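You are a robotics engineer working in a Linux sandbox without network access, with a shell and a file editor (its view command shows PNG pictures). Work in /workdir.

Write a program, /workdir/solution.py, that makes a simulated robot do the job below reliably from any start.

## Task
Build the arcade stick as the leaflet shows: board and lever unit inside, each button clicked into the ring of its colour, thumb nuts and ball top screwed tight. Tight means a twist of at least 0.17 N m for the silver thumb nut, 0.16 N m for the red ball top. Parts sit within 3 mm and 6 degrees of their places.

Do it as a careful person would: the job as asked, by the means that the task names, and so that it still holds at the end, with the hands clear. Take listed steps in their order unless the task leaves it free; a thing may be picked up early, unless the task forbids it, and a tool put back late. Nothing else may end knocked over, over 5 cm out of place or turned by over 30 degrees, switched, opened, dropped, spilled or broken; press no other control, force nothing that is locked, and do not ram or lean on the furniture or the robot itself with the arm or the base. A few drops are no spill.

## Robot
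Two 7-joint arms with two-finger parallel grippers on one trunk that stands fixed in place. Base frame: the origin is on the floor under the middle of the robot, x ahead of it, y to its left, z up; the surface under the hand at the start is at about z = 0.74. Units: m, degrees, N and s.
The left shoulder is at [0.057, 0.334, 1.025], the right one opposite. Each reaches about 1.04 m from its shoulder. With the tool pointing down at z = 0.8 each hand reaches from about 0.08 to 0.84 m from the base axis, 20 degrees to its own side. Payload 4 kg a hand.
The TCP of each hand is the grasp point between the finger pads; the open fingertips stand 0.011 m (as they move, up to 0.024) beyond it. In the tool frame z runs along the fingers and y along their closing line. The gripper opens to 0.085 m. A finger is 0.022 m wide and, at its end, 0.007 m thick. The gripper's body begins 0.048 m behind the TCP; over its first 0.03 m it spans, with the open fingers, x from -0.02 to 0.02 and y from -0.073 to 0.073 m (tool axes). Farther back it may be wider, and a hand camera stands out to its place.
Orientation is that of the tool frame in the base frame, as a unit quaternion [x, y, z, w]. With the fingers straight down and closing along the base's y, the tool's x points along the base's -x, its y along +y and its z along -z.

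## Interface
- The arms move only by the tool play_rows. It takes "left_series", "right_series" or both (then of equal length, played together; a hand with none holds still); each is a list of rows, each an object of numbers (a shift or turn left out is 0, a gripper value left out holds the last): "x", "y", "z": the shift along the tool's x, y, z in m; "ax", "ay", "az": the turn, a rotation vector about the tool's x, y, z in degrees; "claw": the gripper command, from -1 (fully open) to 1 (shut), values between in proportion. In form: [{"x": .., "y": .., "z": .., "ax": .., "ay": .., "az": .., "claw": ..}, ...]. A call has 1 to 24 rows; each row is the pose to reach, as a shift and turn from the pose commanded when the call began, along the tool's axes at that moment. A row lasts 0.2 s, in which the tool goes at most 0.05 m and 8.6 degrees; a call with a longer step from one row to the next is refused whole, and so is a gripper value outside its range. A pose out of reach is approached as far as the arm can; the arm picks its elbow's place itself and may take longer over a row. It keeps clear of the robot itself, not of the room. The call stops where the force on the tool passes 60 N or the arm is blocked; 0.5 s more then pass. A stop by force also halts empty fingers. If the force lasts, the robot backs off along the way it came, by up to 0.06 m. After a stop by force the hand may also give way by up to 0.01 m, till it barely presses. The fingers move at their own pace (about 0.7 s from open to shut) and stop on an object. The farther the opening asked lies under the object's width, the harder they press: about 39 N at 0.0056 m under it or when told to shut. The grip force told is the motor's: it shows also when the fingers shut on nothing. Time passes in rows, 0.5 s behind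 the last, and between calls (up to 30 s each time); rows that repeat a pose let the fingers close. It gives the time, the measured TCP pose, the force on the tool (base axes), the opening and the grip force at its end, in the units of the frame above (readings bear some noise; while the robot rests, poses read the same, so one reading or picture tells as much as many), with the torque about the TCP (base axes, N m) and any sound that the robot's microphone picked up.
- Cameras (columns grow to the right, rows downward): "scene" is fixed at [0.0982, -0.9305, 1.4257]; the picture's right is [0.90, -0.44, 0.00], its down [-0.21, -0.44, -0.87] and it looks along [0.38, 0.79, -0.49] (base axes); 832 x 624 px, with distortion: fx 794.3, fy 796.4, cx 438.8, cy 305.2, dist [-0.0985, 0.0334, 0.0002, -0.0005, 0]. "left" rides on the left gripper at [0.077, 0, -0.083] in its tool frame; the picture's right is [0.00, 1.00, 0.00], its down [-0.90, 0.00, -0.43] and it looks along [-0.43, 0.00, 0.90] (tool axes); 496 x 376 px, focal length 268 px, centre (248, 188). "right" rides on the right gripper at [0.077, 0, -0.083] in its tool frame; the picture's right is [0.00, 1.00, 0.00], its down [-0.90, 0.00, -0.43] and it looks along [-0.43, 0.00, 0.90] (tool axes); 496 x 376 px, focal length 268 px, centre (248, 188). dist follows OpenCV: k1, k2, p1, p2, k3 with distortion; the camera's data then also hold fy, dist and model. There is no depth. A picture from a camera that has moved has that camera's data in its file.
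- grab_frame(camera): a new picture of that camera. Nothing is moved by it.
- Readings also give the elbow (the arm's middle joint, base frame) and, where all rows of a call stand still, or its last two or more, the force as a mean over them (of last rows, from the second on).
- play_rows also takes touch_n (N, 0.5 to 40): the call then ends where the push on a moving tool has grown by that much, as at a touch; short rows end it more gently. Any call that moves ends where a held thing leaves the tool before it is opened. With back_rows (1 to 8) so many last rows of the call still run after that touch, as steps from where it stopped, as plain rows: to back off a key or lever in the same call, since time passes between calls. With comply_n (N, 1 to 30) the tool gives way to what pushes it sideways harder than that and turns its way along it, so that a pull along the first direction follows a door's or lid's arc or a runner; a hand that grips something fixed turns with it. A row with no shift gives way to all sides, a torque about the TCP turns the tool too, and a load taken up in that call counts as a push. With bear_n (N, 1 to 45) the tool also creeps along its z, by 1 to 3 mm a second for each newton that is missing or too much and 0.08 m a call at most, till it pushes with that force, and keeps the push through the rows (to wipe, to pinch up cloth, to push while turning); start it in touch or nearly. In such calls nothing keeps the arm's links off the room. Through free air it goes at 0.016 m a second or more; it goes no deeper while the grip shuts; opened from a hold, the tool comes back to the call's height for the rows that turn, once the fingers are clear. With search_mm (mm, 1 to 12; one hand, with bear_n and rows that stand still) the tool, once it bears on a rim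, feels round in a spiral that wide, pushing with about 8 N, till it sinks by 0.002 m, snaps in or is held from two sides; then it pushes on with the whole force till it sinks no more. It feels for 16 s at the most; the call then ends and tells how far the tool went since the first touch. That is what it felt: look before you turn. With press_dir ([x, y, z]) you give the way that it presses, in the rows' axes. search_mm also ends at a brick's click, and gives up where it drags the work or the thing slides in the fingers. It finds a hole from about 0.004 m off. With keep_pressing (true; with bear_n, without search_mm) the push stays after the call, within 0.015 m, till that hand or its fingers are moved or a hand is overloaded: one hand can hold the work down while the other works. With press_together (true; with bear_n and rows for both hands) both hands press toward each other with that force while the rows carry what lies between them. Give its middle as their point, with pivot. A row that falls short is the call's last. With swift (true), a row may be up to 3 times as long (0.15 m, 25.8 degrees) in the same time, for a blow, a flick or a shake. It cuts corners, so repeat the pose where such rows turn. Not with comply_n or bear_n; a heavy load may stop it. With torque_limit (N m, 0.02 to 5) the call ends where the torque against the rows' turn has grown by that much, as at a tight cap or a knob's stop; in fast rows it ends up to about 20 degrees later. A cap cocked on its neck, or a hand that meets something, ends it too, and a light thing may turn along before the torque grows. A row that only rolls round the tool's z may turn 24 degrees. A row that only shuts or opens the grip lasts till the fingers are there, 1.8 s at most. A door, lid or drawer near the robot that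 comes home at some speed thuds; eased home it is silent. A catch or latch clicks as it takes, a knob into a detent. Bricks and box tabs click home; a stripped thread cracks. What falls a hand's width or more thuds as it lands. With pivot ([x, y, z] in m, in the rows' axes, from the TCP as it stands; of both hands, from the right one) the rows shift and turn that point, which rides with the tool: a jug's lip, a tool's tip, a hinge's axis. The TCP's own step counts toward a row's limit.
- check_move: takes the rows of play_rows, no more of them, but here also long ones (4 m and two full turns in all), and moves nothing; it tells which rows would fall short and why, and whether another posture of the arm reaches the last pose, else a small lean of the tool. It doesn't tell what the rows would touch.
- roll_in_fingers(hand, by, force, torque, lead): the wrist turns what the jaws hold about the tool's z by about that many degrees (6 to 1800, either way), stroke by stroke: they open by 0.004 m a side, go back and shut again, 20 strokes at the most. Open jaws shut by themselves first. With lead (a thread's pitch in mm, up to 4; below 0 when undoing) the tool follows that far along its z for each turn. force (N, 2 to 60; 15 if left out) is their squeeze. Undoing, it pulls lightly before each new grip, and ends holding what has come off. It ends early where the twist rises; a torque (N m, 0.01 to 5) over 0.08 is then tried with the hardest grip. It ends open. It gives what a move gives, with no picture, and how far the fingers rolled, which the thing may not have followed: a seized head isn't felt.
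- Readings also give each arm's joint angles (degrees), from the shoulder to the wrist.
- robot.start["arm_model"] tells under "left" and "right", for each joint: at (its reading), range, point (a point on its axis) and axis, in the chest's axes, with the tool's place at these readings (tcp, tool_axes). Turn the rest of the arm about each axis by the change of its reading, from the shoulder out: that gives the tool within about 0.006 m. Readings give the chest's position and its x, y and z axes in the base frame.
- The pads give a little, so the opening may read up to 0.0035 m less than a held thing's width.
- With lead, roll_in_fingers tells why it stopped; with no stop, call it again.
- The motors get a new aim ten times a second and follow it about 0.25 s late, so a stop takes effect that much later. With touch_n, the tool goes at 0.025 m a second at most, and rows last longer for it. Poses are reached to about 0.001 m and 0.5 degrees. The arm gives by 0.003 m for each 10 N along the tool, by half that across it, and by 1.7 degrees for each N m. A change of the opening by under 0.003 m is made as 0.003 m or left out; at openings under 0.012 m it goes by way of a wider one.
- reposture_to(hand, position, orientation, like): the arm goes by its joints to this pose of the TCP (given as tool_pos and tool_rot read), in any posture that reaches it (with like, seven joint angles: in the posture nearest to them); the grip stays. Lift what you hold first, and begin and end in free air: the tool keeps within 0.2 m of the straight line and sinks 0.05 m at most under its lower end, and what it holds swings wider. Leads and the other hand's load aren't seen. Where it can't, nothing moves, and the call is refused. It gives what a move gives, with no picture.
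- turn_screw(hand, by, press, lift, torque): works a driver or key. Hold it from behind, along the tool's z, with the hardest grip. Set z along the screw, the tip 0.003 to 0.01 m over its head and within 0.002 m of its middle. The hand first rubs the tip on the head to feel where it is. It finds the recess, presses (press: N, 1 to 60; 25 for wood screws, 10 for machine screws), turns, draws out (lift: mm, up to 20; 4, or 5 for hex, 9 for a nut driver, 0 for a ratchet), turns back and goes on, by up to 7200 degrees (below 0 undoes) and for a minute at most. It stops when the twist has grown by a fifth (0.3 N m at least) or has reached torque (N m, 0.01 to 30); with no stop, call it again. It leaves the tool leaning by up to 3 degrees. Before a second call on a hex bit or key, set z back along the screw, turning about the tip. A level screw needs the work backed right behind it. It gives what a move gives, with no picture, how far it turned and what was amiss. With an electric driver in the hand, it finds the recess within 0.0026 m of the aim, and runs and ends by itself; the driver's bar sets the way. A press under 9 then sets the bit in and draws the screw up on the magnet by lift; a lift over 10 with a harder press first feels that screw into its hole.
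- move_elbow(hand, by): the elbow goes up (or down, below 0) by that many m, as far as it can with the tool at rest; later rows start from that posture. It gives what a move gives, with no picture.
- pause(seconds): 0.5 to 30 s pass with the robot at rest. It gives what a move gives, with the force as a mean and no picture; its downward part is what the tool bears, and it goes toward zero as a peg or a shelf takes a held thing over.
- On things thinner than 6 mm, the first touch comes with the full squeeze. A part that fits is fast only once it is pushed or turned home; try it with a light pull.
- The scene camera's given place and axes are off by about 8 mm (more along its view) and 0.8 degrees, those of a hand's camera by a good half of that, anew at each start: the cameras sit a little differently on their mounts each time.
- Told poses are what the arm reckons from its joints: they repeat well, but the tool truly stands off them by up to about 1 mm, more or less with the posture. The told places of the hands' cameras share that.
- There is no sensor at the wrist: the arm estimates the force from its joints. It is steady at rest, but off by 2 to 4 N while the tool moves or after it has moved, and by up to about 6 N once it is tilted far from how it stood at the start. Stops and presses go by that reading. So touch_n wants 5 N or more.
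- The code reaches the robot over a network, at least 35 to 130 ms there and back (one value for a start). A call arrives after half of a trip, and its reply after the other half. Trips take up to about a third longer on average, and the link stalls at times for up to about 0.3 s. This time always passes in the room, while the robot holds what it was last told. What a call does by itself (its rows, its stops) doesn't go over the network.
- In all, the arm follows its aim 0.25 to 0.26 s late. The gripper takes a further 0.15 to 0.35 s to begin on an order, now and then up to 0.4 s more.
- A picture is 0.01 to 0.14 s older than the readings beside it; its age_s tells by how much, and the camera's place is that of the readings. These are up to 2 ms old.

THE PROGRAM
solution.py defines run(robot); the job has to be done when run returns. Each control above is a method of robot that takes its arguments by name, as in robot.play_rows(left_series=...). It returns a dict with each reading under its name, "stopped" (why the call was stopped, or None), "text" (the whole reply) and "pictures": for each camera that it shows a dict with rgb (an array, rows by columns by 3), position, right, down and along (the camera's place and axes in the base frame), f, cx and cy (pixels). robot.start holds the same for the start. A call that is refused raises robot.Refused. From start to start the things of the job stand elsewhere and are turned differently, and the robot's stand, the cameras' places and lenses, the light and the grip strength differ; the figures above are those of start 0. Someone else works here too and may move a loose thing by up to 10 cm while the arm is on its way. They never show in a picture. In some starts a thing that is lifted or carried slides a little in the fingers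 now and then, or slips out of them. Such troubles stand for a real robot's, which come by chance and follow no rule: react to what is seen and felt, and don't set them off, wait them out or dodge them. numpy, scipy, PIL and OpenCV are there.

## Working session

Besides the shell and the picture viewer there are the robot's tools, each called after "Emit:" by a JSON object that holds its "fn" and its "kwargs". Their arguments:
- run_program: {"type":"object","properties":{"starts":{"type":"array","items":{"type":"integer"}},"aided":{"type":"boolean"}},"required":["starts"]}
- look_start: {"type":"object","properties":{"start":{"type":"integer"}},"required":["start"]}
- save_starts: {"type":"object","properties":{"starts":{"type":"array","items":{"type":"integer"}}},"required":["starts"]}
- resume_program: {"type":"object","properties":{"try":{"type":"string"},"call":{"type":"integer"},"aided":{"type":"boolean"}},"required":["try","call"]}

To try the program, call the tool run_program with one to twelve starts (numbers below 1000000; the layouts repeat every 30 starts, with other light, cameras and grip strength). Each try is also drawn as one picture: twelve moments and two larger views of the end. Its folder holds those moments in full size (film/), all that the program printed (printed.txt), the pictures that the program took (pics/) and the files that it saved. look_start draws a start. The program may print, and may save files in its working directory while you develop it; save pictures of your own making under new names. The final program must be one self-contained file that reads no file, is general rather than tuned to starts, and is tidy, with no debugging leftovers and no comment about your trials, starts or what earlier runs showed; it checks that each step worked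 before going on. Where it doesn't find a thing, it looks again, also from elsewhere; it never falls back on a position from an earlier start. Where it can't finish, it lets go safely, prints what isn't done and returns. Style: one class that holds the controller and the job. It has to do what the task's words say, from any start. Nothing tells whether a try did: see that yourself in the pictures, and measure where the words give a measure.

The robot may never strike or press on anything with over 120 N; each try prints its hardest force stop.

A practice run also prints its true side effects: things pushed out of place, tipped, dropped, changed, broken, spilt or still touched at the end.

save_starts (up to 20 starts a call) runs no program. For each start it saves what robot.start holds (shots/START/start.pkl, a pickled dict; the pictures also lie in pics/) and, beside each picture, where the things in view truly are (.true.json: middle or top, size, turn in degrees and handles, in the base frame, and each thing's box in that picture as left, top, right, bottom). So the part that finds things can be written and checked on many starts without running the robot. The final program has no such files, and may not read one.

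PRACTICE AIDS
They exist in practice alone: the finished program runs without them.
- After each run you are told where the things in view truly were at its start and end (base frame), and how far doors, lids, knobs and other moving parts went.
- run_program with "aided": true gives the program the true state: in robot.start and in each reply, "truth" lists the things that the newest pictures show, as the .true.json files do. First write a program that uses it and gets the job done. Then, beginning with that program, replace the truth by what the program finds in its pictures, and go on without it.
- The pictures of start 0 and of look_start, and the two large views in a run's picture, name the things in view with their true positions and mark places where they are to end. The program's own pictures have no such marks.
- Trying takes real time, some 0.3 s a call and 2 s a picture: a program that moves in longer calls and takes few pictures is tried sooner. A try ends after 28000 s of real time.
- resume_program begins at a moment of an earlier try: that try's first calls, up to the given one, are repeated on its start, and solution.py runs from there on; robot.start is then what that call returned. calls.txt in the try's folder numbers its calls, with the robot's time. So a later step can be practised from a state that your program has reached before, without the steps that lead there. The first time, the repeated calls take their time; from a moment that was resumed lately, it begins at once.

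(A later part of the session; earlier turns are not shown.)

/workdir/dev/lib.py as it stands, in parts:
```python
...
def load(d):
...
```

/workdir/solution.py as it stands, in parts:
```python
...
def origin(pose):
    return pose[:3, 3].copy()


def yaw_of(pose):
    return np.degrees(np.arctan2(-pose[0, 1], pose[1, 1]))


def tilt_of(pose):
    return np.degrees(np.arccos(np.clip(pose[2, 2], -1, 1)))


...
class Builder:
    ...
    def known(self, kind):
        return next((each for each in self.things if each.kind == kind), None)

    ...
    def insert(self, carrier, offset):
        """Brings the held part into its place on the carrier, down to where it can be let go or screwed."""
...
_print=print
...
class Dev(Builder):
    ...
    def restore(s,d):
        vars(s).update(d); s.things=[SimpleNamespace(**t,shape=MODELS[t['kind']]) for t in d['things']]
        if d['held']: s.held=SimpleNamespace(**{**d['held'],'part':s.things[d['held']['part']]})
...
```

```bash
cd /workdir && cat src/parts/b_vision.py
```

```text
# ---------------------------------------------------------------------------- pictures

NEAR, MIDDLING, FAR = (4, 3, 2, 1.5), (6, 4, 3, 2, 1.5), (11, 8, 5, 3, 2, 1.5)  # pixels searched, round by round


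def tones(rgb):
    """Per pixel the logarithms of red over green, green over blue and brightness."""
    logs = np.log(cv2.GaussianBlur(rgb.astype(np.float32), (0, 0), 0.8) + 4)
    return np.stack([logs[..., 0] - logs[..., 1], logs[..., 1] - logs[..., 2], logs.max(axis=2)], -1)


def table_tone_of(views):
    pixels = np.vstack([tones(view.rgb)[view.rgb.max(axis=2) < 250] for view in views])
    warmth = pixels[:, 0] + pixels[:, 1]
    return np.median(pixels[(warmth > 0.25) & (warmth < 0.9) & (pixels[:, 2] > 4.6)], axis=0)


def colour_masks(rgb, table_tone):
    """Which pixels show each colour, with the oak of the table as the white balance."""
    red, yellow, light = np.moveaxis(tones(rgb) - table_tone + (0.13, 0.29, 0), -1, 0)
    strength, hue = np.hypot(red, yellow), np.degrees(np.arctan2(yellow, red))

    def coloured(middle, spread, least):
        return (abs(wrap(hue - middle)) < spread) & (strength > least) & (light > -1.9)

    return {"table": (abs(red - 0.11) < 0.09) & (abs(yellow - 0.29) < 0.12) & (light > -1.2),
            "wood": coloured(56, 12, 0.35) & (red > 0.2), "red": coloured(3, 24, 0.3), "yellow": coloured(88, 16, 0.5),
            "green": coloured(148, 28, 0.25), "blue": coloured(228, 22, 0.3), "purple": coloured(285, 35, 0.14),
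            "pale": (strength < 0.15) & (light > -0.8), "dark": (strength < 0.2) & (light < -0.3) | (light < -1.3)}


def project(view, points):
    local = placed(inv(view.camera), points)
    return local[..., :2] / np.maximum(local[..., 2:], 1.0) * view.focal + view.centre


def sample(image, pixels):
    pixels = pixels.astype(np.float32)
    return cv2.remap(image, pixels[..., 0], pixels[..., 1], cv2.INTER_CUBIC, borderMode=cv2.BORDER_REPLICATE)


def fill(image, outline, value):
    hull = cv2.convexHull(np.clip(np.round(outline[:, :2] * 8), -1e5, 1e5).astype(np.int32))
    cv2.fillConvexPoly(image, hull, float(value), shift=3)


def lookup(image, points):
    """The values of an image at the nearest pixels, 0 outside it."""
    cells = np.round(points[..., :2]).astype(int)
    inside = np.clip(cells, 0, np.array(image.shape[::-1]) - 1)
    return image[inside[..., 1], inside[..., 0]] * (cells == inside).all(axis=-1)


def on_map(image, points):
    return lookup(image, points[..., :2] - MAP_CORNER)


def without(view, things):
    """The view with these things blanked out."""
    clear = view.clear.copy()
    for each in things:
        for outline in each.shape.solids:
            fill(clear, project(view, placed(each.pose, np.vstack([outline, outline * (1, 1, 0)]))), 0)
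    return changed(view, clear=cv2.erode(clear, np.ones((5, 5), np.uint8)))


def map_to_picture(view, height, cell):
    """The homography from a map of the level plane at that height to the picture."""
    plane = np.array([[cell, 0, MAP_CORNER[0]], [0, cell, MAP_CORNER[1]], [0, 0, height], [0, 0, 1]])
    lens = np.array([[view.focal, 0, view.centre[0]], [0, view.focal, view.centre[1]], [0, 0, 1]])
    return lens @ (inv(view.camera) @ plane)[:3]


def confined(view, table_top):
    """The view with all that lies beside the table blanked out."""
    table = cv2.warpPerspective(np.uint8(table_top), map_to_picture(view, TABLE, 1), view.clear.shape[::-1])
    return changed(view, clear=view.clear * table)


def from_above(views, colour, height, cell):
    """A map of the level plane at that height: 1 where it shows the colour, -1 where not, 0 where unseen."""
    size, total = (MAP_SIZE[0] // cell, MAP_SIZE[1] // cell), 0
    for view in views:
        votes = np.dstack([view.clear * (2.0 * view.masks[colour] - 1), view.clear]).astype(np.float32)
        total += cv2.warpPerspective(votes, inv(map_to_picture(view, height, cell)), size)
    return total[..., 0] / np.maximum(total[..., 1], 1)


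def match_patches(views, shape, foot, least, unseen=0, cell=2):
    """Scores and poses, best first, at which the views show the colour patches of a thing."""
    half = int(max(norm(patch[2][0], axis=1).max() for patch in shape.patches) / cell) + 1
    maps = {colour: from_above(views, colour, foot + shape.face, cell) for colour in {p[0] for p in shape.patches}}
    left, top, width, height = cv2.boundingRect(np.uint8(next(iter(maps.values())) != 0))
    maps = {colour: np.where(votes == 0, unseen, votes)[top:top + height, left:left + width]
            for colour, votes in maps.items()}
    best, best_yaw = np.full((height, width), -1, np.float32), np.zeros((height, width))
    for yaw in range(0, max(shape.symmetry, 1), 3):
        kernels = dict.fromkeys(maps, 0)
        for colour, sign, outlines, cutouts in shape.patches:
            patch = np.zeros((2 * half + 1,) * 2, np.float32)
            for value, group in ((1, outlines), (0, cutouts)):
                for outline in group:
                    fill(patch, outline @ turn([0, 0, -yaw]) / cell + half, value)
            kernels[colour] += sign * patch / patch.sum() / len(shape.patches)
        score = sum(cv2.filter2D(maps[colour], -1, kernels[colour], borderType=cv2.BORDER_CONSTANT) for colour in maps)
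        best_yaw[score > best] = yaw
        best = np.maximum(best, score)
    found = []
    while best.size and best.max() > least and len(found) < 12:
        row, column = np.unravel_index(best.argmax(), best.shape)
        spot = MAP_CORNER + cell * np.array([left + column, top + row])
        found.append((best[row, column], upright((*spot, foot), best_yaw[row, column])))
        cv2.circle(best, (int(column), int(row)), half, -1, -1)
    return found


def in_sight(view, points, relief):
    """Which points are in the picture and hidden neither by the hand nor by what stands on the table."""
    seen = lookup(view.clear, project(view, points)) > 0
    if relief is not None:
        rays = origin(view.camera) - points
        path = points[:, None] + rays[:, None] / rays[:, None, 2:] * np.arange(1.0, 80.0, 2.0)[:, None]
        seen &= (on_map(relief, path) < path[..., 2]).all(axis=1)
    return seen


def expected_edges(view, shape, pose):
    """Points, tangents and polarities of the edges that a thing shows to the view."""
    rows = shape.marks if origin(inv(pose) @ view.camera)[2] > shape.face else shape.undermarks
    if shape.hull is not None:
        pixels = np.float32(project(view, placed(pose, shape.hull)))
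        corners = cv2.convexHull(pixels, clockwise=True, returnPoints=False)
        rows = np.vstack([rows, edges(shape.hull[corners.ravel()], shape.inside, 3)])
    return placed(pose, rows[:, :3]), rows[:, 3:6] @ pose[:3, :3].T, rows[:, 6]


def find_edges(view, points, tangents, inside, reach):
    """Normals of the expected edges, and the offset along them and contrast of the edge that the picture shows."""
    pixels = project(view, points)
    along = project(view, points + 0.1 * tangents) - pixels
    normals = along[:, ::-1] * (-1, 1) / np.maximum(norm(along, axis=1, keepdims=True), 1e-9)
    steps = np.arange(-reach - 1, reach + 1.01, 0.5)
    profile = sample(view.image, pixels[:, None] + normals[:, None] * steps[:, None])
    change = profile[:, 2:] - profile[:, :-2]
    contrast = norm(change, axis=2) * (change.sum(axis=2) * inside[:, None] <= 0)
    before, at, after = contrast[:, :-2], contrast[:, 1:-1], contrast[:, 2:]
    peaks = at * ((at >= before) & (at >= after))
    best = np.arange(len(points)), np.argmax(peaks / (1 + (steps[2:-2] / reach) ** 2), axis=1)
    bend = np.minimum(before[best] - 2 * at[best] + after[best], -1e-6)
    offsets = steps[2:-2][best[1]] + np.clip(0.25 * (before[best] - after[best]) / bend, -0.25, 0.25)
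    return normals, offsets, peaks[best]


def fit_edges(views, shape, pose, freedom, relief=None, reaches=MIDDLING, mount_freedom=(0,) * 6):
    """Moves a pose until the model's edges lie on those in the views.

    freedom is how far each of its shifts and turns may be off, mount_freedom the same for the camera on the hand.
    The result holds the pose, the change of the mount, how many edge points were in sight and the share of them met.
    """
    scale = np.array([*freedom, *mount_freedom], float)
    result = SimpleNamespace(pose=pose, mount=np.eye(4), seen=0, support=0.0)
    gone = np.zeros(12)
    for reach in reaches:
        slopes, misses, contrasts = [], [], []
        for view in views:
            view = changed(view, camera=view.camera @ result.mount)
            points, tangents, inside = expected_edges(view, shape, result.pose)
            seen = in_sight(view, points, relief)
            if not seen.any():
                continue
            points = points[seen]
            normals, offsets, contrast = find_edges(view, points, tangents[seen], inside[seen], reach)
            local = placed(inv(view.camera), points)
            depth = local[:, 2:]
            pull = np.column_stack([normals, -(normals * local[:, :2] / depth).sum(axis=1)]) * view.focal / depth
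            push = pull @ view.camera[:3, :3].T
            slopes.append(np.hstack([push, np.radians(np.cross(points - origin(result.pose), push)),
                                     -pull, -np.radians(np.cross(local, pull))]) * scale)
            misses.append(offsets)
            contrasts.append(contrast)
        if not slopes:
            return SimpleNamespace(pose=pose, mount=np.eye(4), seen=0, support=0.0)
        slopes, misses, met = np.vstack(slopes), np.concatenate(misses), np.concatenate(contrasts) > 5
        step = np.zeros(12)
        for spread in np.linspace(0.8, 0.2, 8) * reach:
            weighted = slopes.T * met / (1 + ((misses - slopes @ step) / spread) ** 2)
            step = np.linalg.solve(weighted @ slopes + np.eye(12), weighted @ misses - gone)
        gone += step
        change = step * scale
        result.pose = shifted(turned(result.pose, change[3:6], origin(result.pose)), change[:3])
        result.mount = result.mount @ frame(change[6:9], turn(change[9:]))
        result.seen, result.support = len(met), np.mean(met & (abs(misses - slopes @ step) < 0.9))
    return result


def mount_from_pads(views):
    """The shift of a hand's camera from its told place, from where it sees the fingers against a bright ground."""
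    view = changed(views[0], image=np.minimum(np.max([view.image for view in views], axis=0), 127),
                   clear=np.ones_like(views[0].clear), camera=views[0].told)
    return fit_edges([view], pads_model(view.opening), view.tool, (0,) * 6, None, (24, 20, 16, 10, 6, 4, 3, 2, 2),
                     (5, 5, 8, 0, 0, 0)).mount


def find_large(views, kind, foot):
    """The best fit of a large thing standing at that height, or None."""
    shape, fits = MODELS[kind], []
    matches = match_patches(views, shape, foot, 0.25)
    for pose in [pose for score, pose in matches[:4] if score > 0.6 * matches[0][0]]:
        for start in [pose @ upright((step, 0, 0), yaw) for step in (0, -11, 11) for yaw in (0, 180)]:
            fits.append(fit_edges(views, shape, start, (5, 5, 0, 0, 0, 3), relief_of([thing(kind, start)])))
    return max((fit for fit in fits if fit.seen > 80 and fit.support > 0.55), key=lambda fit: fit.support, default=None)


def evidence(fit):
    return fit.seen * (fit.support - 0.5)


def likely_spots(views, shape, relief):
    """Poses on the table or on other things, best first, at which the views show the colours of a part."""
    matches = [match for height in (0, 20, 40, 57) for match in match_patches(views, shape, TABLE + height, -0.4, -1)]
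    spots = []
    for _, pose in sorted(matches, key=lambda match: -match[0]):
        borne = abs(pose[2, 3] - on_map(relief, origin(pose))) < 16 + size_of(shape) / 3
        if borne and all(apart(pose, other) > 20 for other in spots):
            spots.append(pose)
    return spots[:10]


def fit_fallen(views, shape, spot, relief):
    """The best fit of a part that lies about that spot, tipped any way."""
    middle = (0, 0, np.vstack(shape.solids)[:, 2].max() / 2)
    tips = np.vstack([circle(tilt, 0, count=1 if tilt in (0, 180) else 4 if tilt < 30 else 8) for tilt in shape.tilts])
    starts = [upright(placed(spot, middle), yaw_of(spot) + yaw) @ inv(frame(middle, turn(tip)))
              for yaw in range(0, max(shape.symmetry, 1), 180) for tip in tips]
    freedom = (5, 5, 5) + (10 * tips.any(),) * 3
    return max((fit_edges(views, shape, start, freedom, relief, FAR) for start in [spot, *starts]), key=evidence)


def settled(views, shape, fit, relief):
    """The pose of a part, made level if it nearly is, and whether it lies otherwise than a loose one stands."""
    tilt, level = tilt_of(fit.pose), upright(origin(fit.pose), yaw_of(fit.pose))
    standing = fit_edges(views, shape, raised(level, TABLE + shape.foot - level[2, 3]), (4, 4, 0, 0, 0, 2), relief)
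    if tilt < 20 and standing.support > fit.support - 0.12:
        return standing.pose, False
    return level if size_of(shape) * np.radians(tilt) < 2 else fit.pose, True


def looks_like(view, kind, pose):
    """Tells parts of one colour and size apart: a nut has a dark bore, and a ball lacks the edge of a button's cap."""
    if kind in ("nut", "white button"):
        bore, top = (sample(view.image, project(view, placed(pose, circle(r, 12.7)))[None]).mean(axis=2)
                     for r in (1, 7))
        return (bore.min() < 0.8 * np.median(top)) == (kind == "nut")
    if kind in ("ball", "red button"):
        cap = MODELS["red button"].marks
        contrast = find_edges(view, placed(pose, cap[:, :3]), cap[:, 3:6], cap[:, 6], 1.5)[2]
        return (np.percentile(contrast, 25) < 8) == (kind == "ball")
    return True


def find_round(view):
    """The round parts that the view shows standing on the table; quality is their lead over any other reading."""
    candidates = []
    for kind in ROUND:
        shape = MODELS[kind]
        for score, pose in match_patches([view], shape, TABLE + shape.foot, 0.35):
            away = (origin(pose) - origin(view.camera)) * (1, 1, 0) / apart(pose, view.camera)
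            fit = max((fit_edges([view], shape, shifted(pose, step * away), (4, 4, 0, 0, 0, 0)) for step in (0, -6, 6)),
                      key=lambda fit: fit.support)
            whole = fit.seen > 0.7 * len(expected_edges(view, shape, fit.pose)[0])
            quality = score + fit.support - 0.3 * (not looks_like(view, kind, fit.pose)) - 0.2 * (kind == "ball")
            if whole and fit.support > 0.55:
                candidates.append(thing(kind, fit.pose, quality))
    found = []
    for part in candidates:
        rivals = [other.quality for other in candidates
                  if overlap(part, other) and (other.kind != part.kind or other.quality > part.quality)]
        nearness = min(1, 260 / norm(origin(part.pose) - origin(view.camera))) ** 3
        found.append(changed(part, quality=nearness * (part.quality - max([1.25, *rivals]))))
    return [part for part in found if part.quality > 0]


def overlap(part, other):
    return apart(part.pose, other.pose) < part.shape.radius + other.shape.radius - 3
```

```bash
cd /workdir && cat dev/tail.py && cat lg && W=220 ./lg 034_208 585 640
```

```text
# ---- dev tail
import sys as _sys, pickle as _pickle, time as _time, os as _os, traceback as _tb
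np.set_printoptions(linewidth=200,suppress=True,precision=2)
class _Proxy:
    def __init__(s,r,n=0): s._r=r; s.n=n; s.start=r.start; s.Refused=r.Refused
    def __getattr__(s,k):
        f=getattr(s._r,k)
        def g(**kw):
            s.n+=1
            try: return f(**kw)
            except Exception as e: _log('EXC',k,repr(e)); raise
        return g
_B=None; _LOG=None
def _log(*a): print(f"{_B.robot.n} {_B.readings['time']:.0f}s",*a,file=_LOG,flush=True)
def _stack():
    f=_sys._getframe(2); out=[]
    while f and f.f_code.co_name not in('persist','build','run'):
        if f.f_code.co_name not in('follow','play','<genexpr>','do_step'): out.append(f.f_code.co_name)
        f=f.f_back
    return '/'.join(out[::-1])
_fit_edges=fit_edges
def fit_edges(views,shape,pose,*a,**k):
    r=_fit_edges(views,shape,pose,*a,**k); st=_stack()
    if 'find_' not in st: _log('  FIT',st,'d',origin(r.pose)-origin(pose),'r',turn_of(r.pose@inv(pose)),'at',origin(r.pose),f'yaw {yaw_of(r.pose):.2f} n {r.seen} sup {r.support:.2f}',*(('mount',origin(r.mount),turn_of(r.mount)) if origin(r.mount).any() else ()))
    return r
_print=print
def print(*a,**k):
    if 'file' not in k: _log('PRINT',*a); _print(f"[{_B.robot.n} {_B.readings['time']:.0f}s]",*a)
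    else: _print(*a,**k)
class Dev(Builder):
    def play(s,steps,opening=None,**o):
        goal=s.aim@frame(steps[-1][:3],turn(steps[-1][3:]))
        try: return super().play(steps,opening,**o)
        finally:
            t=s.tool(); heard=[l for l in s.readings['text'].split('\n') if 'heard' in l]
            _log(s.hand[0],_stack(),len(steps),np.round(origin(t),1),f'y{yaw_of(t):.0f} l{180-tilt_of(t):.0f} e',np.round(origin(t)-origin(goal),1),'F',s.reading('force'),'Tz',s.reading('ft_torque')[2],f"w{s.opening():.1f} g{s.reading('gripper_force'):.0f} J{s.reading('joint angles')[6]:.0f}",*heard,*([(t['yaw'],t['centre'][2]) for t in s.readings.get('truth') or [] if ('nut' in t['name'] or 'ball' in t['name']) and norm(np.array(t['centre'][:2])*1000-s.tool()[:2,3])<5] if 'screw' in _stack() else []),*(['STOP',s.readings['stopped']] if s.readings['stopped'] else []))
    def look(s):
        v=super().look(); n=s.robot.n
        _pickle.dump(dict(png=cv2.imencode('.png',v.rgb)[1],view={k:x for k,x in vars(v).items() if k not in('rgb','image','masks','clear')},state=s.state(False),stack=_stack(),truth=s.readings.get('truth')),open(f'v/{n:04d}.pkl','wb'))
        return v
    def state(s,full=True):
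        d={k:v for k,v in vars(s).items() if k not in('robot','readings','things','held','table_top')}
        d['things']=[{k:v for k,v in vars(t).items() if k!='shape'} for t in s.things]
        d['held']=s.held and {**vars(s.held),'part':[t is s.held.part for t in s.things].index(True)}
        if full: d['table_top']=s.table_top; d['readings']={k:v for k,v in s.readings.items() if k!='pictures'}
        return d
    def restore(s,d):
        vars(s).update(d); s.things=[SimpleNamespace(**t,shape=MODELS[t['kind']]) for t in d['things']]
        if d['held']: s.held=SimpleNamespace(**{**d['held'],'part':s.things[d['held']['part']]})
    def do_step(s,*step):
        k=_ALL.index(step); _log('STEP',k,*step,f'real {_time.time()-_T0:.0f}'); _pickle.dump((s.robot.n,s.state()),open(f'step{k}.pkl','wb'))
        super().do_step(*step)
        if step[0] in ('nut','cover','washer','ball'): s.travel(raised(s.aim,10),FULL_OPENING); s.look()
_ALL=list(LEAFLET); _T0=_time.time(); STEPS=None; RESUME=None
def run(robot):
    global _B,_LOG
    _LOG=open('log.txt','w'); _os.makedirs('v',exist_ok=True)
    if STEPS is not None: LEAFLET[:]=[_ALL[k] for k in STEPS]
    if RESUME:
        n,d=_pickle.load(open(f'/workdir/runs/{RESUME[0]}/step{RESUME[1]}.pkl','rb'))
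        _B=Dev.__new__(Dev); _B.robot=_Proxy(robot,n); _B.restore(d); _B.get_bearings=lambda:None; LEAFLET[:]=[x for x in LEAFLET if _ALL.index(x)>=RESUME[1]]
    else: _B=Dev(_Proxy(robot))
    try: _B.build()
    except Exception: _log(_tb.format_exc()); _print(_tb.format_exc()[-500:])
    _log('END',f'real {_time.time()-_T0:.0f}')
#!/bin/bash
# lg run from to [grep]
awk -v a=$2 -v b=$3 '$1>=a && $1<=b' /workdir/runs/${1/_/_start}/log.txt | sed 's/place\///; s/fetch\///; s/  */ /g; s/\[ /[/g; s/ \]/]/g; s/insert\/ease_in/ease/; s/take_hold/take/; s/hold_has_kept/held/; s/set_fingers/fing/; s/screw_tight/screw/; s/ r \[-\?0\. -\?0\. -\?0\.\]//' | grep -E "${4:-.}" | cut -c1-${W:-170}
585 990s l let_go/fing 1 [555.7 300.4 833.7] y-113 l1 e [0.3 -0.4 -0.6] F [0.1 0.3 -0.3] Tz 0.06 w22.8 g0 J-31
586 992s l let_go/rise/move 2 [555.9 300.4 874.4] y-113 l1 e [0.5 -0.4 0.1] F [-0.3 -0.7 -0.1] Tz -0.12 w22.8 g0 J-34
587 992s l travel/rise/move 1 [555.7 300.1 884.1] y-113 l1 e [0.3 -0.7 -0.2] F [0.6 0.1 -2.] Tz 0.08 w22.8 g0 J-34
588 994s l travel 3 [555.8 300.1 883.9] y-113 l1 e [0.4 -0.7 -0.4] F [0.7 0.2 -2.] Tz 0.09 w85.2 g0 J-34
589 994s STEP 18 washer cover (0, 0, 5.0) real 1452
590 998s l take/travel 10 [663.7 34.9 872.8] y-100 l0 e [-0.1 -1. -0.3] F [1.6 -0.1 0.2] Tz 0.0 w52.4 g0 J-87
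592 1000s l take/travel 5 [663.8 35.5 807.9] y-100 l0 e [0.1 -0.4 -0.2] F [0.9 -1.7 -0.8] Tz 0.08 w52.4 g0 J-85
593 1000s FIT take/confirm d [-0.1 -0.32 0.] at [663.65 35.57 753.] yaw -0.00 n 48 sup 0.92
594 1001s l take/move 1 [663.1 35.2 800.7] y-100 l0 e [-0.5 -0.4 -0.4] F [0.9 -0.3 -1.5] Tz 0.0 w52.4 g0 J-84
595 1003s l take/move 6 [663.8 35.2 773.2] y-100 l0 e [0.2 -0.4 0.1] F [2.4 0.1 -1.3] Tz 0.02 w52.4 g0 J-84
596 1004s l take/close_on/fing 1 [663.8 35.2 773.4] y-100 l0 e [0.2 -0.4 0.3] F [2.3 0.2 -1.3] Tz 0.01 w35.2 g42 J-84
597 1004s FIT take/measure_hold d [0.67 0.1 0.] at [0.92 -0.19 20.4] yaw -99.90 n 36 sup 0.83
597 1004s PRINT Trying again: there is no room to fit the washer.
598 1006s l put_back/set_down/travel/rise/move 2 [664. 35.4 813.5] y-100 l0 e [0.4 -0.2 0.1] F [1. -0.4 -1.3] Tz 0.13 w35.2 g42 J-85
599 1007s l put_back/set_down/travel 3 [663.3 34.2 813.8] y-100 l0 e [-0.3 -0.4 0.4] F [0.3 0. -1.4] Tz 0.07 w35.2 g42 J-85
600 1009s l put_back/set_down/move 8 [663.3 34.3 774.4] y-100 l0 e [-0.3 -0.3 0.3] F [0.4 0. -1.5] Tz 0.03 w35.2 g42 J-84
601 1010s l put_back/set_down/let_go/fing 1 [663.3 34.3 774.5] y-100 l0 e [-0.3 -0.3 0.4] F [0.5 -0.1 -1.5] Tz 0.02 w47.2 g0 J-84
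602 1011s l put_back/set_down/let_go/rise/move 2 [663.8 34.6 814.5] y-100 l0 e [0.2 0. 0.4] F [1.9 0.4 -2.7] Tz -0.04 w47.2 g0 J-85
603 1013s l look_around/look_from/travel/rise/move 5 [664.1 35.3 940.] y-100 l0 e [0.5 0.7 0.] F [-0.4 -0.2 -1.8] Tz -0.02 w47.2 g0 J-91
604 1018s l look_around/look_from/travel 21 [663.9 35.1 939.9] y93 l0 e [0.1 0. -0.1] F [0. -1.5 0.1] Tz -0.05 w85.2 g0 J71
605 1020s l look_around/look_from/travel 7 [663.7 35.5 940.1] y54 l0 e [-0.1 0.3 0.1] F [3. -0.5 -0.2] Tz -0.04 w85.2 g0 J110
607 1024s l look_around/look_from/travel 15 [663.6 34.6 940.1] y154 l0 e [-0.2 -0.6 0.1] F [0.4 -0.7 0.1] Tz 0.14 w85.2 g0 J12
609 1027s l look_around/look_from/travel 15 [663.9 35.3 940.] y-106 l0 e [0.1 0.1 -0.] F [-0.4 -0.6 -1.4] Tz 0.01 w85.2 g0 J-85
611 1030s l take/travel 5 [664.5 35.6 873.3] y-100 l0 e [0.2 -0.2 0.2] F [0.2 0.2 0.2] Tz 0.2 w52.0 g0 J-87
613 1032s l take/travel 5 [664.4 36.2 808.1] y-100 l0 e [0. 0.2 0.] F [-0.2 0.6 -1.] Tz 0.03 w52.0 g0 J-84
614 1032s FIT take/confirm d [-0.02 -0.46 0.] at [664.34 35.57 753.] yaw -0.00 n 45 sup 0.82
615 1033s l take/move 1 [664.9 36. 800.7] y-100 l0 e [0.6 0.4 -0.4] F [1.6 0.2 1.1] Tz 0.06 w52.0 g0 J-84
616 1035s l take/move 6 [664.6 35.7 772.7] y-100 l0 e [0.3 0.1 -0.4] F [1.2 -1.2 -1.5] Tz 0.13 w52.0 g0 J-84
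617 1037s l take/close_on/fing 1 [664.6 35.8 773.] y-100 l0 e [0.3 0.2 -0.1] F [1.2 -1.2 -1.3] Tz 0.13 w35.2 g43 J-84
618 1037s FIT take/measure_hold d [-0.01 0.5 0.] at [-0.25 0.25 20.] yaw -99.98 n 36 sup 0.86
618 1037s PRINT Trying again: there is no room to fit the washer.
619 1038s l put_back/set_down/travel/rise/move 2 [664.5 36. 812.9] y-100 l0 e [0.2 0.4 -0.1] F [0.6 -1.8 -1.9] Tz -0.02 w35.2 g43 J-85
620 1039s l put_back/set_down/travel 3 [664.7 35.9 813.4] y-100 l0 e [0.6 0. 0.4] F [1.1 -1.8 -0.8] Tz -0.03 w35.2 g42 J-85
621 1042s l put_back/set_down/move 8 [664.2 36. 773.] y-100 l0 e [0.1 0.1 -0.7] F [1.5 0.9 -0.4] Tz 0.0 w35.2 g43 J-84
622 1043s l put_back/set_down/let_go/fing 1 [664.1 35.9 774.2] y-100 l0 e [-0. 0. 0.5] F [1.2 -0.5 0.3] Tz 0.0 w47.2 g0 J-84
623 1044s l put_back/set_down/let_go/rise/move 2 [664.1 35.1 813.4] y-100 l0 e [-0. -0.8 -0.3] F [0.5 0.2 -0.2] Tz 0.01 w47.2 g0 J-84
624 1045s l look_around/look_from/travel/rise/move 5 [664. 35.8 939.8] y-100 l0 e [-0.1 -0.1 -0.2] F [1.5 0.1 -1.4] Tz -0.14 w47.2 g0 J-91
625 1050s l look_around/look_from/travel 21 [664.5 35.7 940.2] y94 l0 e [-0. -0.1 0.2] F [-0.2 -1.5 -0.9] Tz 0.08 w85.2 g0 J71
626 1052s l look_around/look_from/travel 7 [665. 35.6 939.6] y54 l0 e [0.4 -0.2 -0.4] F [1.8 1.5 -0.2] Tz 0.07 w85.2 g0 J109
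628 1056s l look_around/look_from/travel 15 [664.8 35.8 939.5] y154 l0 e [0.2 -0. -0.5] F [0.3 -0.5 -1.] Tz 0.18 w85.2 g0 J12
630 1060s l look_around/look_from/travel 15 [665. 35.9 940.] y-106 l0 e [0.4 0.1 0.] F [0.5 -0.2 1.1] Tz 0.03 w85.2 g0 J-85
632 1062s l take/travel 5 [663.6 36. 873.3] y-100 l0 e [-0.7 -0.6 0.2] F [1.1 0.4 -1.5] Tz -0.01 w52.0 g0 J-87
634 1064s l take/travel 5 [663.8 36.9 807.7] y-100 l0 e [-0.4 0.9 -0.4] F [0.8 -0.1 -0.2] Tz 0.01 w52.0 g0 J-84
635 1064s FIT take/confirm d [-0.26 -0.8 0.] at [663.95 35.16 753.] yaw -0.00 n 48 sup 0.75
636 1065s l take/move 1 [663.5 34.4 801.] y-100 l0 e [-0.4 -0.8 -0.1] F [0.8 -0.7 -0.9] Tz 0.0 w52.0 g0 J-84
637 1067s l take/move 6 [664. 34.7 772.8] y-100 l0 e [0.1 -0.5 -0.3] F [-0.9 0. 1.7] Tz 0.18 w52.0 g0 J-84
638 1069s l take/close_on/fing 1 [664.1 34.8 773.3] y-100 l0 e [0.2 -0.4 0.2] F [0.5 0.3 2.] Tz 0.18 w35.2 g42 J-84
639 1069s FIT take/measure_hold d [0.68 0.4 0.] at [1. 0.18 20.3] yaw -99.82 n 36 sup 0.72
639 1069s PRINT Trying again: there is no room to fit the washer.
640 1070s l put_back/set_down/travel/rise/move 2 [663.9 34.8 813.9] y-100 l0 e [-0. -0.4 0.6] F [1.4 -0.8 -0.1] Tz -0.09 w35.2 g42 J-85
```

```bash
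cd /workdir && cat dev/lib.py && cat dev/show.py && cat > dev/t30.py <<'EOF'
import sys,pickle
sys.path.insert(0,'/workdir')
from solution import *
import solution as S
n,d=pickle.load(open('runs/034_start208/step18.pkl','rb'))
for t in d['things']: S._print(t['kind'],origin(t['pose']),round(yaw_of(t['pose']),1),round(tilt_of(t['pose']),1),t['fitted'],t['fallen'],round(t['quality'],2))
EOF
python dev/t30.py; python dev/show.py 1 2 034_208:597,580
```

```text
import sys,glob,pickle,time; sys.path.insert(0,'/workdir/dev')
import view as VW
exec(open('/workdir/src/parts/a_geometry.py').read()+open('/workdir/src/parts/b_vision.py').read())
np.set_printoptions(linewidth=200,suppress=True,precision=2)
def mkview(s,mount=np.eye(4)):
    h=s['cam']; R=Rotation.from_matrix(np.array([s['right'],s['down'],s['along']]).T).as_matrix(); told=frame(1000*np.array(s['position']),R)
    v=SimpleNamespace(rgb=s['rgb'],image=cv2.GaussianBlur(s['rgb'].astype(np.float32),(0,0),.7),told=told,camera=told@mount,focal=s['f'],centre=np.array([s['cx'],s['cy']])-.5,tag=s['tag'],hand=h,
       tool=frame(1000*np.array(s['st'][h+'_tool_pos']),Rotation.from_quat(s['st'][h+'_tool_rot']).as_matrix()),opening=1000*s['st'][h+'_gripper_width'])
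    v.clear=np.zeros(s['rgb'].shape[:2],np.uint8); v.clear[1:333,1:-1]=1
    for f in finger_faces(v.opening): fill(v.clear,project(v,placed(v.tool,np.vstack([f,f-(0,0,30)]))),0)
    v.clear=cv2.erode(v.clear,np.ones((7,7),np.uint8))
    return v
def tone(vs):
    F=np.concatenate([tones(v.rgb)[v.rgb.max(2)<250] for v in vs]); m=(F[:,0]+F[:,1]>.25)&(F[:,0]+F[:,1]<.9)&(F[:,2]>4.6); return np.median(F[m],0)
def truths(S):
    T={}
    for s in S:
        for t in s['st']['truth']: T[(t['name'],*t['centre'])]=t
    return list(T.values())
def draw(v,items,sc=2):
    im=cv2.resize(v.rgb[...,::-1],None,fx=sc,fy=sc,interpolation=cv2.INTER_CUBIC)
    for shape,pose in items:
        sh=MODELS[shape] if isinstance(shape,str) else shape; P=expected_edges(v,sh,pose)[0]
        if not len(P): P=placed(pose,np.vstack([edges(o)[:,:3] for o in sh.solids]))
        for u in project(v,P):
            if abs(u).max()<2000: cv2.circle(im,(int(round((u[0]+.5)*sc-.5)),int(round((u[1]+.5)*sc-.5))),1 if sc>1.5 else 0,(255,255,0),-1)
    return im
def load(d):
    S=pickle.load(open(d+'/shots.pkl','rb')); V=[]
    for h in('left','right'):
        sv=[mkview(s) for s in S if s['cam']==h and s['tag']=='survey']; v=sv[0]; tn=tone(sv)
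        v.image=np.minimum(np.max([x.image for x in sv],0),127); v.clear[:]=1
        r=fit_edges([v],pads_model(v.opening),v.tool,(0,)*6,mount_freedom=(5,5,8,0,0,0),reaches=(24,20,16,10,6,4,3,2,2))
        for s in S:
            if s['cam']==h: v=mkview(s,r.mount); v.masks=colour_masks(v.rgb,tn); V.append(v)
    return V,truths(S)
def get(run,n):
    n=min(calls(run),key=lambda c:abs(c-n))
    d=pickle.load(open(glob.glob(f'/workdir/runs/{run}/v/{n:04d}.pkl')[0],'rb')); rgb=cv2.imdecode(d['png'],1); st=d['state']
    v=SimpleNamespace(**d['view'],rgb=rgb,image=cv2.GaussianBlur(rgb.astype(np.float32),(0,0),.7),masks=colour_masks(rgb,st['table_tone'][st['hand']]),stack=d['stack'],n=n,truth=d['truth'],run=run)
    v.clear=np.zeros(rgb.shape[:2],np.uint8); v.clear[1:333,1:-1]=1
    for f in finger_faces(v.opening): fill(v.clear,project(v,placed(v.tool,np.vstack([f,f-(0,0,30)]))),0)
    v.clear=cv2.erode(v.clear,np.ones((7,7),np.uint8))
    v.things=[SimpleNamespace(**t,shape=MODELS[t['kind']]) for t in st['things']]; v.held=st['held'] and SimpleNamespace(**{**st['held'],'part':v.things[st['held']['part']]})
    return v
def calls(run): return [int(f[-8:-4]) for f in sorted(glob.glob(f'/workdir/runs/{run}/v/*.pkl'))]
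def overlay(v,sc=1,bare=False):
    it=[(t.shape,v.tool@v.held.pose if v.held and t is v.held.part else t.pose) for t in v.things if t.kind not in('leaflet','rest','spool')]
    im=draw(v,[] if bare else it,sc); cv2.putText(im,f'{v.run[-5:]} {v.n} {v.stack[-30:]}',(3,12),0,.4,(255,0,255),1); return im
# show.py scale cols run:n,n,n ...   (suffix b = no overlay)
exec(open('/workdir/dev/lib.py').read())
sc=float(sys.argv[1]); ims=[]
for a in sys.argv[3:]:
    r,ns=a.split(':'); r=r if 'start' in r else r.replace('_','_start')
    ims+=[overlay(get(r,int(n.rstrip('b'))),sc,n.endswith('b')) for n in ns.split(',')]
VW.sheet(ims,int(sys.argv[2]),1,'/workdir/v/a.png')
panel [559.73 222.25 791.92] -92.7 0.0 True False 0.96
rest [583.74 546.33 740.  ] -82.4 0.0 False False 0.0
case [559.64 222.78 740.32] -92.7 0.0 True False 0.96
board [571.7  173.96 755.32] -92.7 0.0 True False 0.86
lever [555.7  301.03 750.62] -92.6 0.0 True False 0.97
leaflet [775. 300. 740.] -12.0 0.0 False False 0.0
red button [566.1  229.96 776.92] 37.3 0.0 True False 0.31
red button [527.14 231.79 776.92] -32.7 0.0 True False 0.27
yellow button [539.29 192.18 776.92] -2.7 0.0 True False 0.51
green button [576.42 151.39 776.92] 17.3 0.0 True False 0.2
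blue button [531.63 114.45 776.92] 117.3 0.0 True False 0.6
white button [626.2  188.09 776.92] 27.3 0.0 True False 0.34
nut [476.04 103.05 797.32] 7.3 0.0 True False 0.58
cover [ 477.68 -267.11  740.  ] -0.0 0.0 False False 0.02
cover [555.4  300.54 791.92] 47.3 0.0 True False 0.69
washer [663.77  35.94 753.  ] -0.0 0.0 False False 1.11
yellow button [578.25 190.34 776.92] 47.3 0.0 True False 0.42
blue button [570.59 112.62 776.92] 27.3 0.0 True False 0.12
ball [ 586.   -225.31  740.  ] -0.0 0.0 False False 1.38
green button [537.46 153.22 776.92] 47.3 0.0 True False 0.67
nut [643.42 341.45 797.32] 17.3 0.0 True False 0.56
nut [631.86  95.72 797.32] -12.7 0.0 True False 0.37
nut [487.59 348.78 797.32] 7.3 0.0 True False 0.38
spool [663.97  35.89 740.  ] -0.0 0.0 False False 0.0
white button [628.03 227.05 776.92] 27.3 0.0 True False 0.36
```

```bash
cd /workdir && cat > dev/t30.py <<'EOF'
import sys,pickle,glob
src=open('/workdir/solution.py').read()
exec(src)
print=_print
def load(run,n):
    d=pickle.load(open(f'/workdir/runs/{run}/v/{n:04d}.pkl','rb'))
    B=Dev.__new__(Dev); B.restore(d['state']); return B
if __name__=='__main__':
    B=load('034_start208',597)
    print(B.held.pose, B.held.grip, B.held.lean)
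    c=B.known('cover'); print(c.pose, c.fitted)
EOF
python dev/t30.py
```

```text
[[ 0.17  0.99  0.    0.25]
 [ 0.99 -0.17  0.   -0.29]
 [ 0.    0.   -1.   20.4 ]
 [ 0.    0.    0.    1.  ]] namespace(width=38, point=(0.0, 0.0, 1), depth=3.5, yaw=0.0, roll=0.0, opening=52.0, cost=0.0) 0
[[   1.      0.      0.    477.68]
 [   0.      1.      0.   -267.11]
 [   0.      0.      1.    740.  ]
 [   0.      0.      0.      1.  ]] False
```

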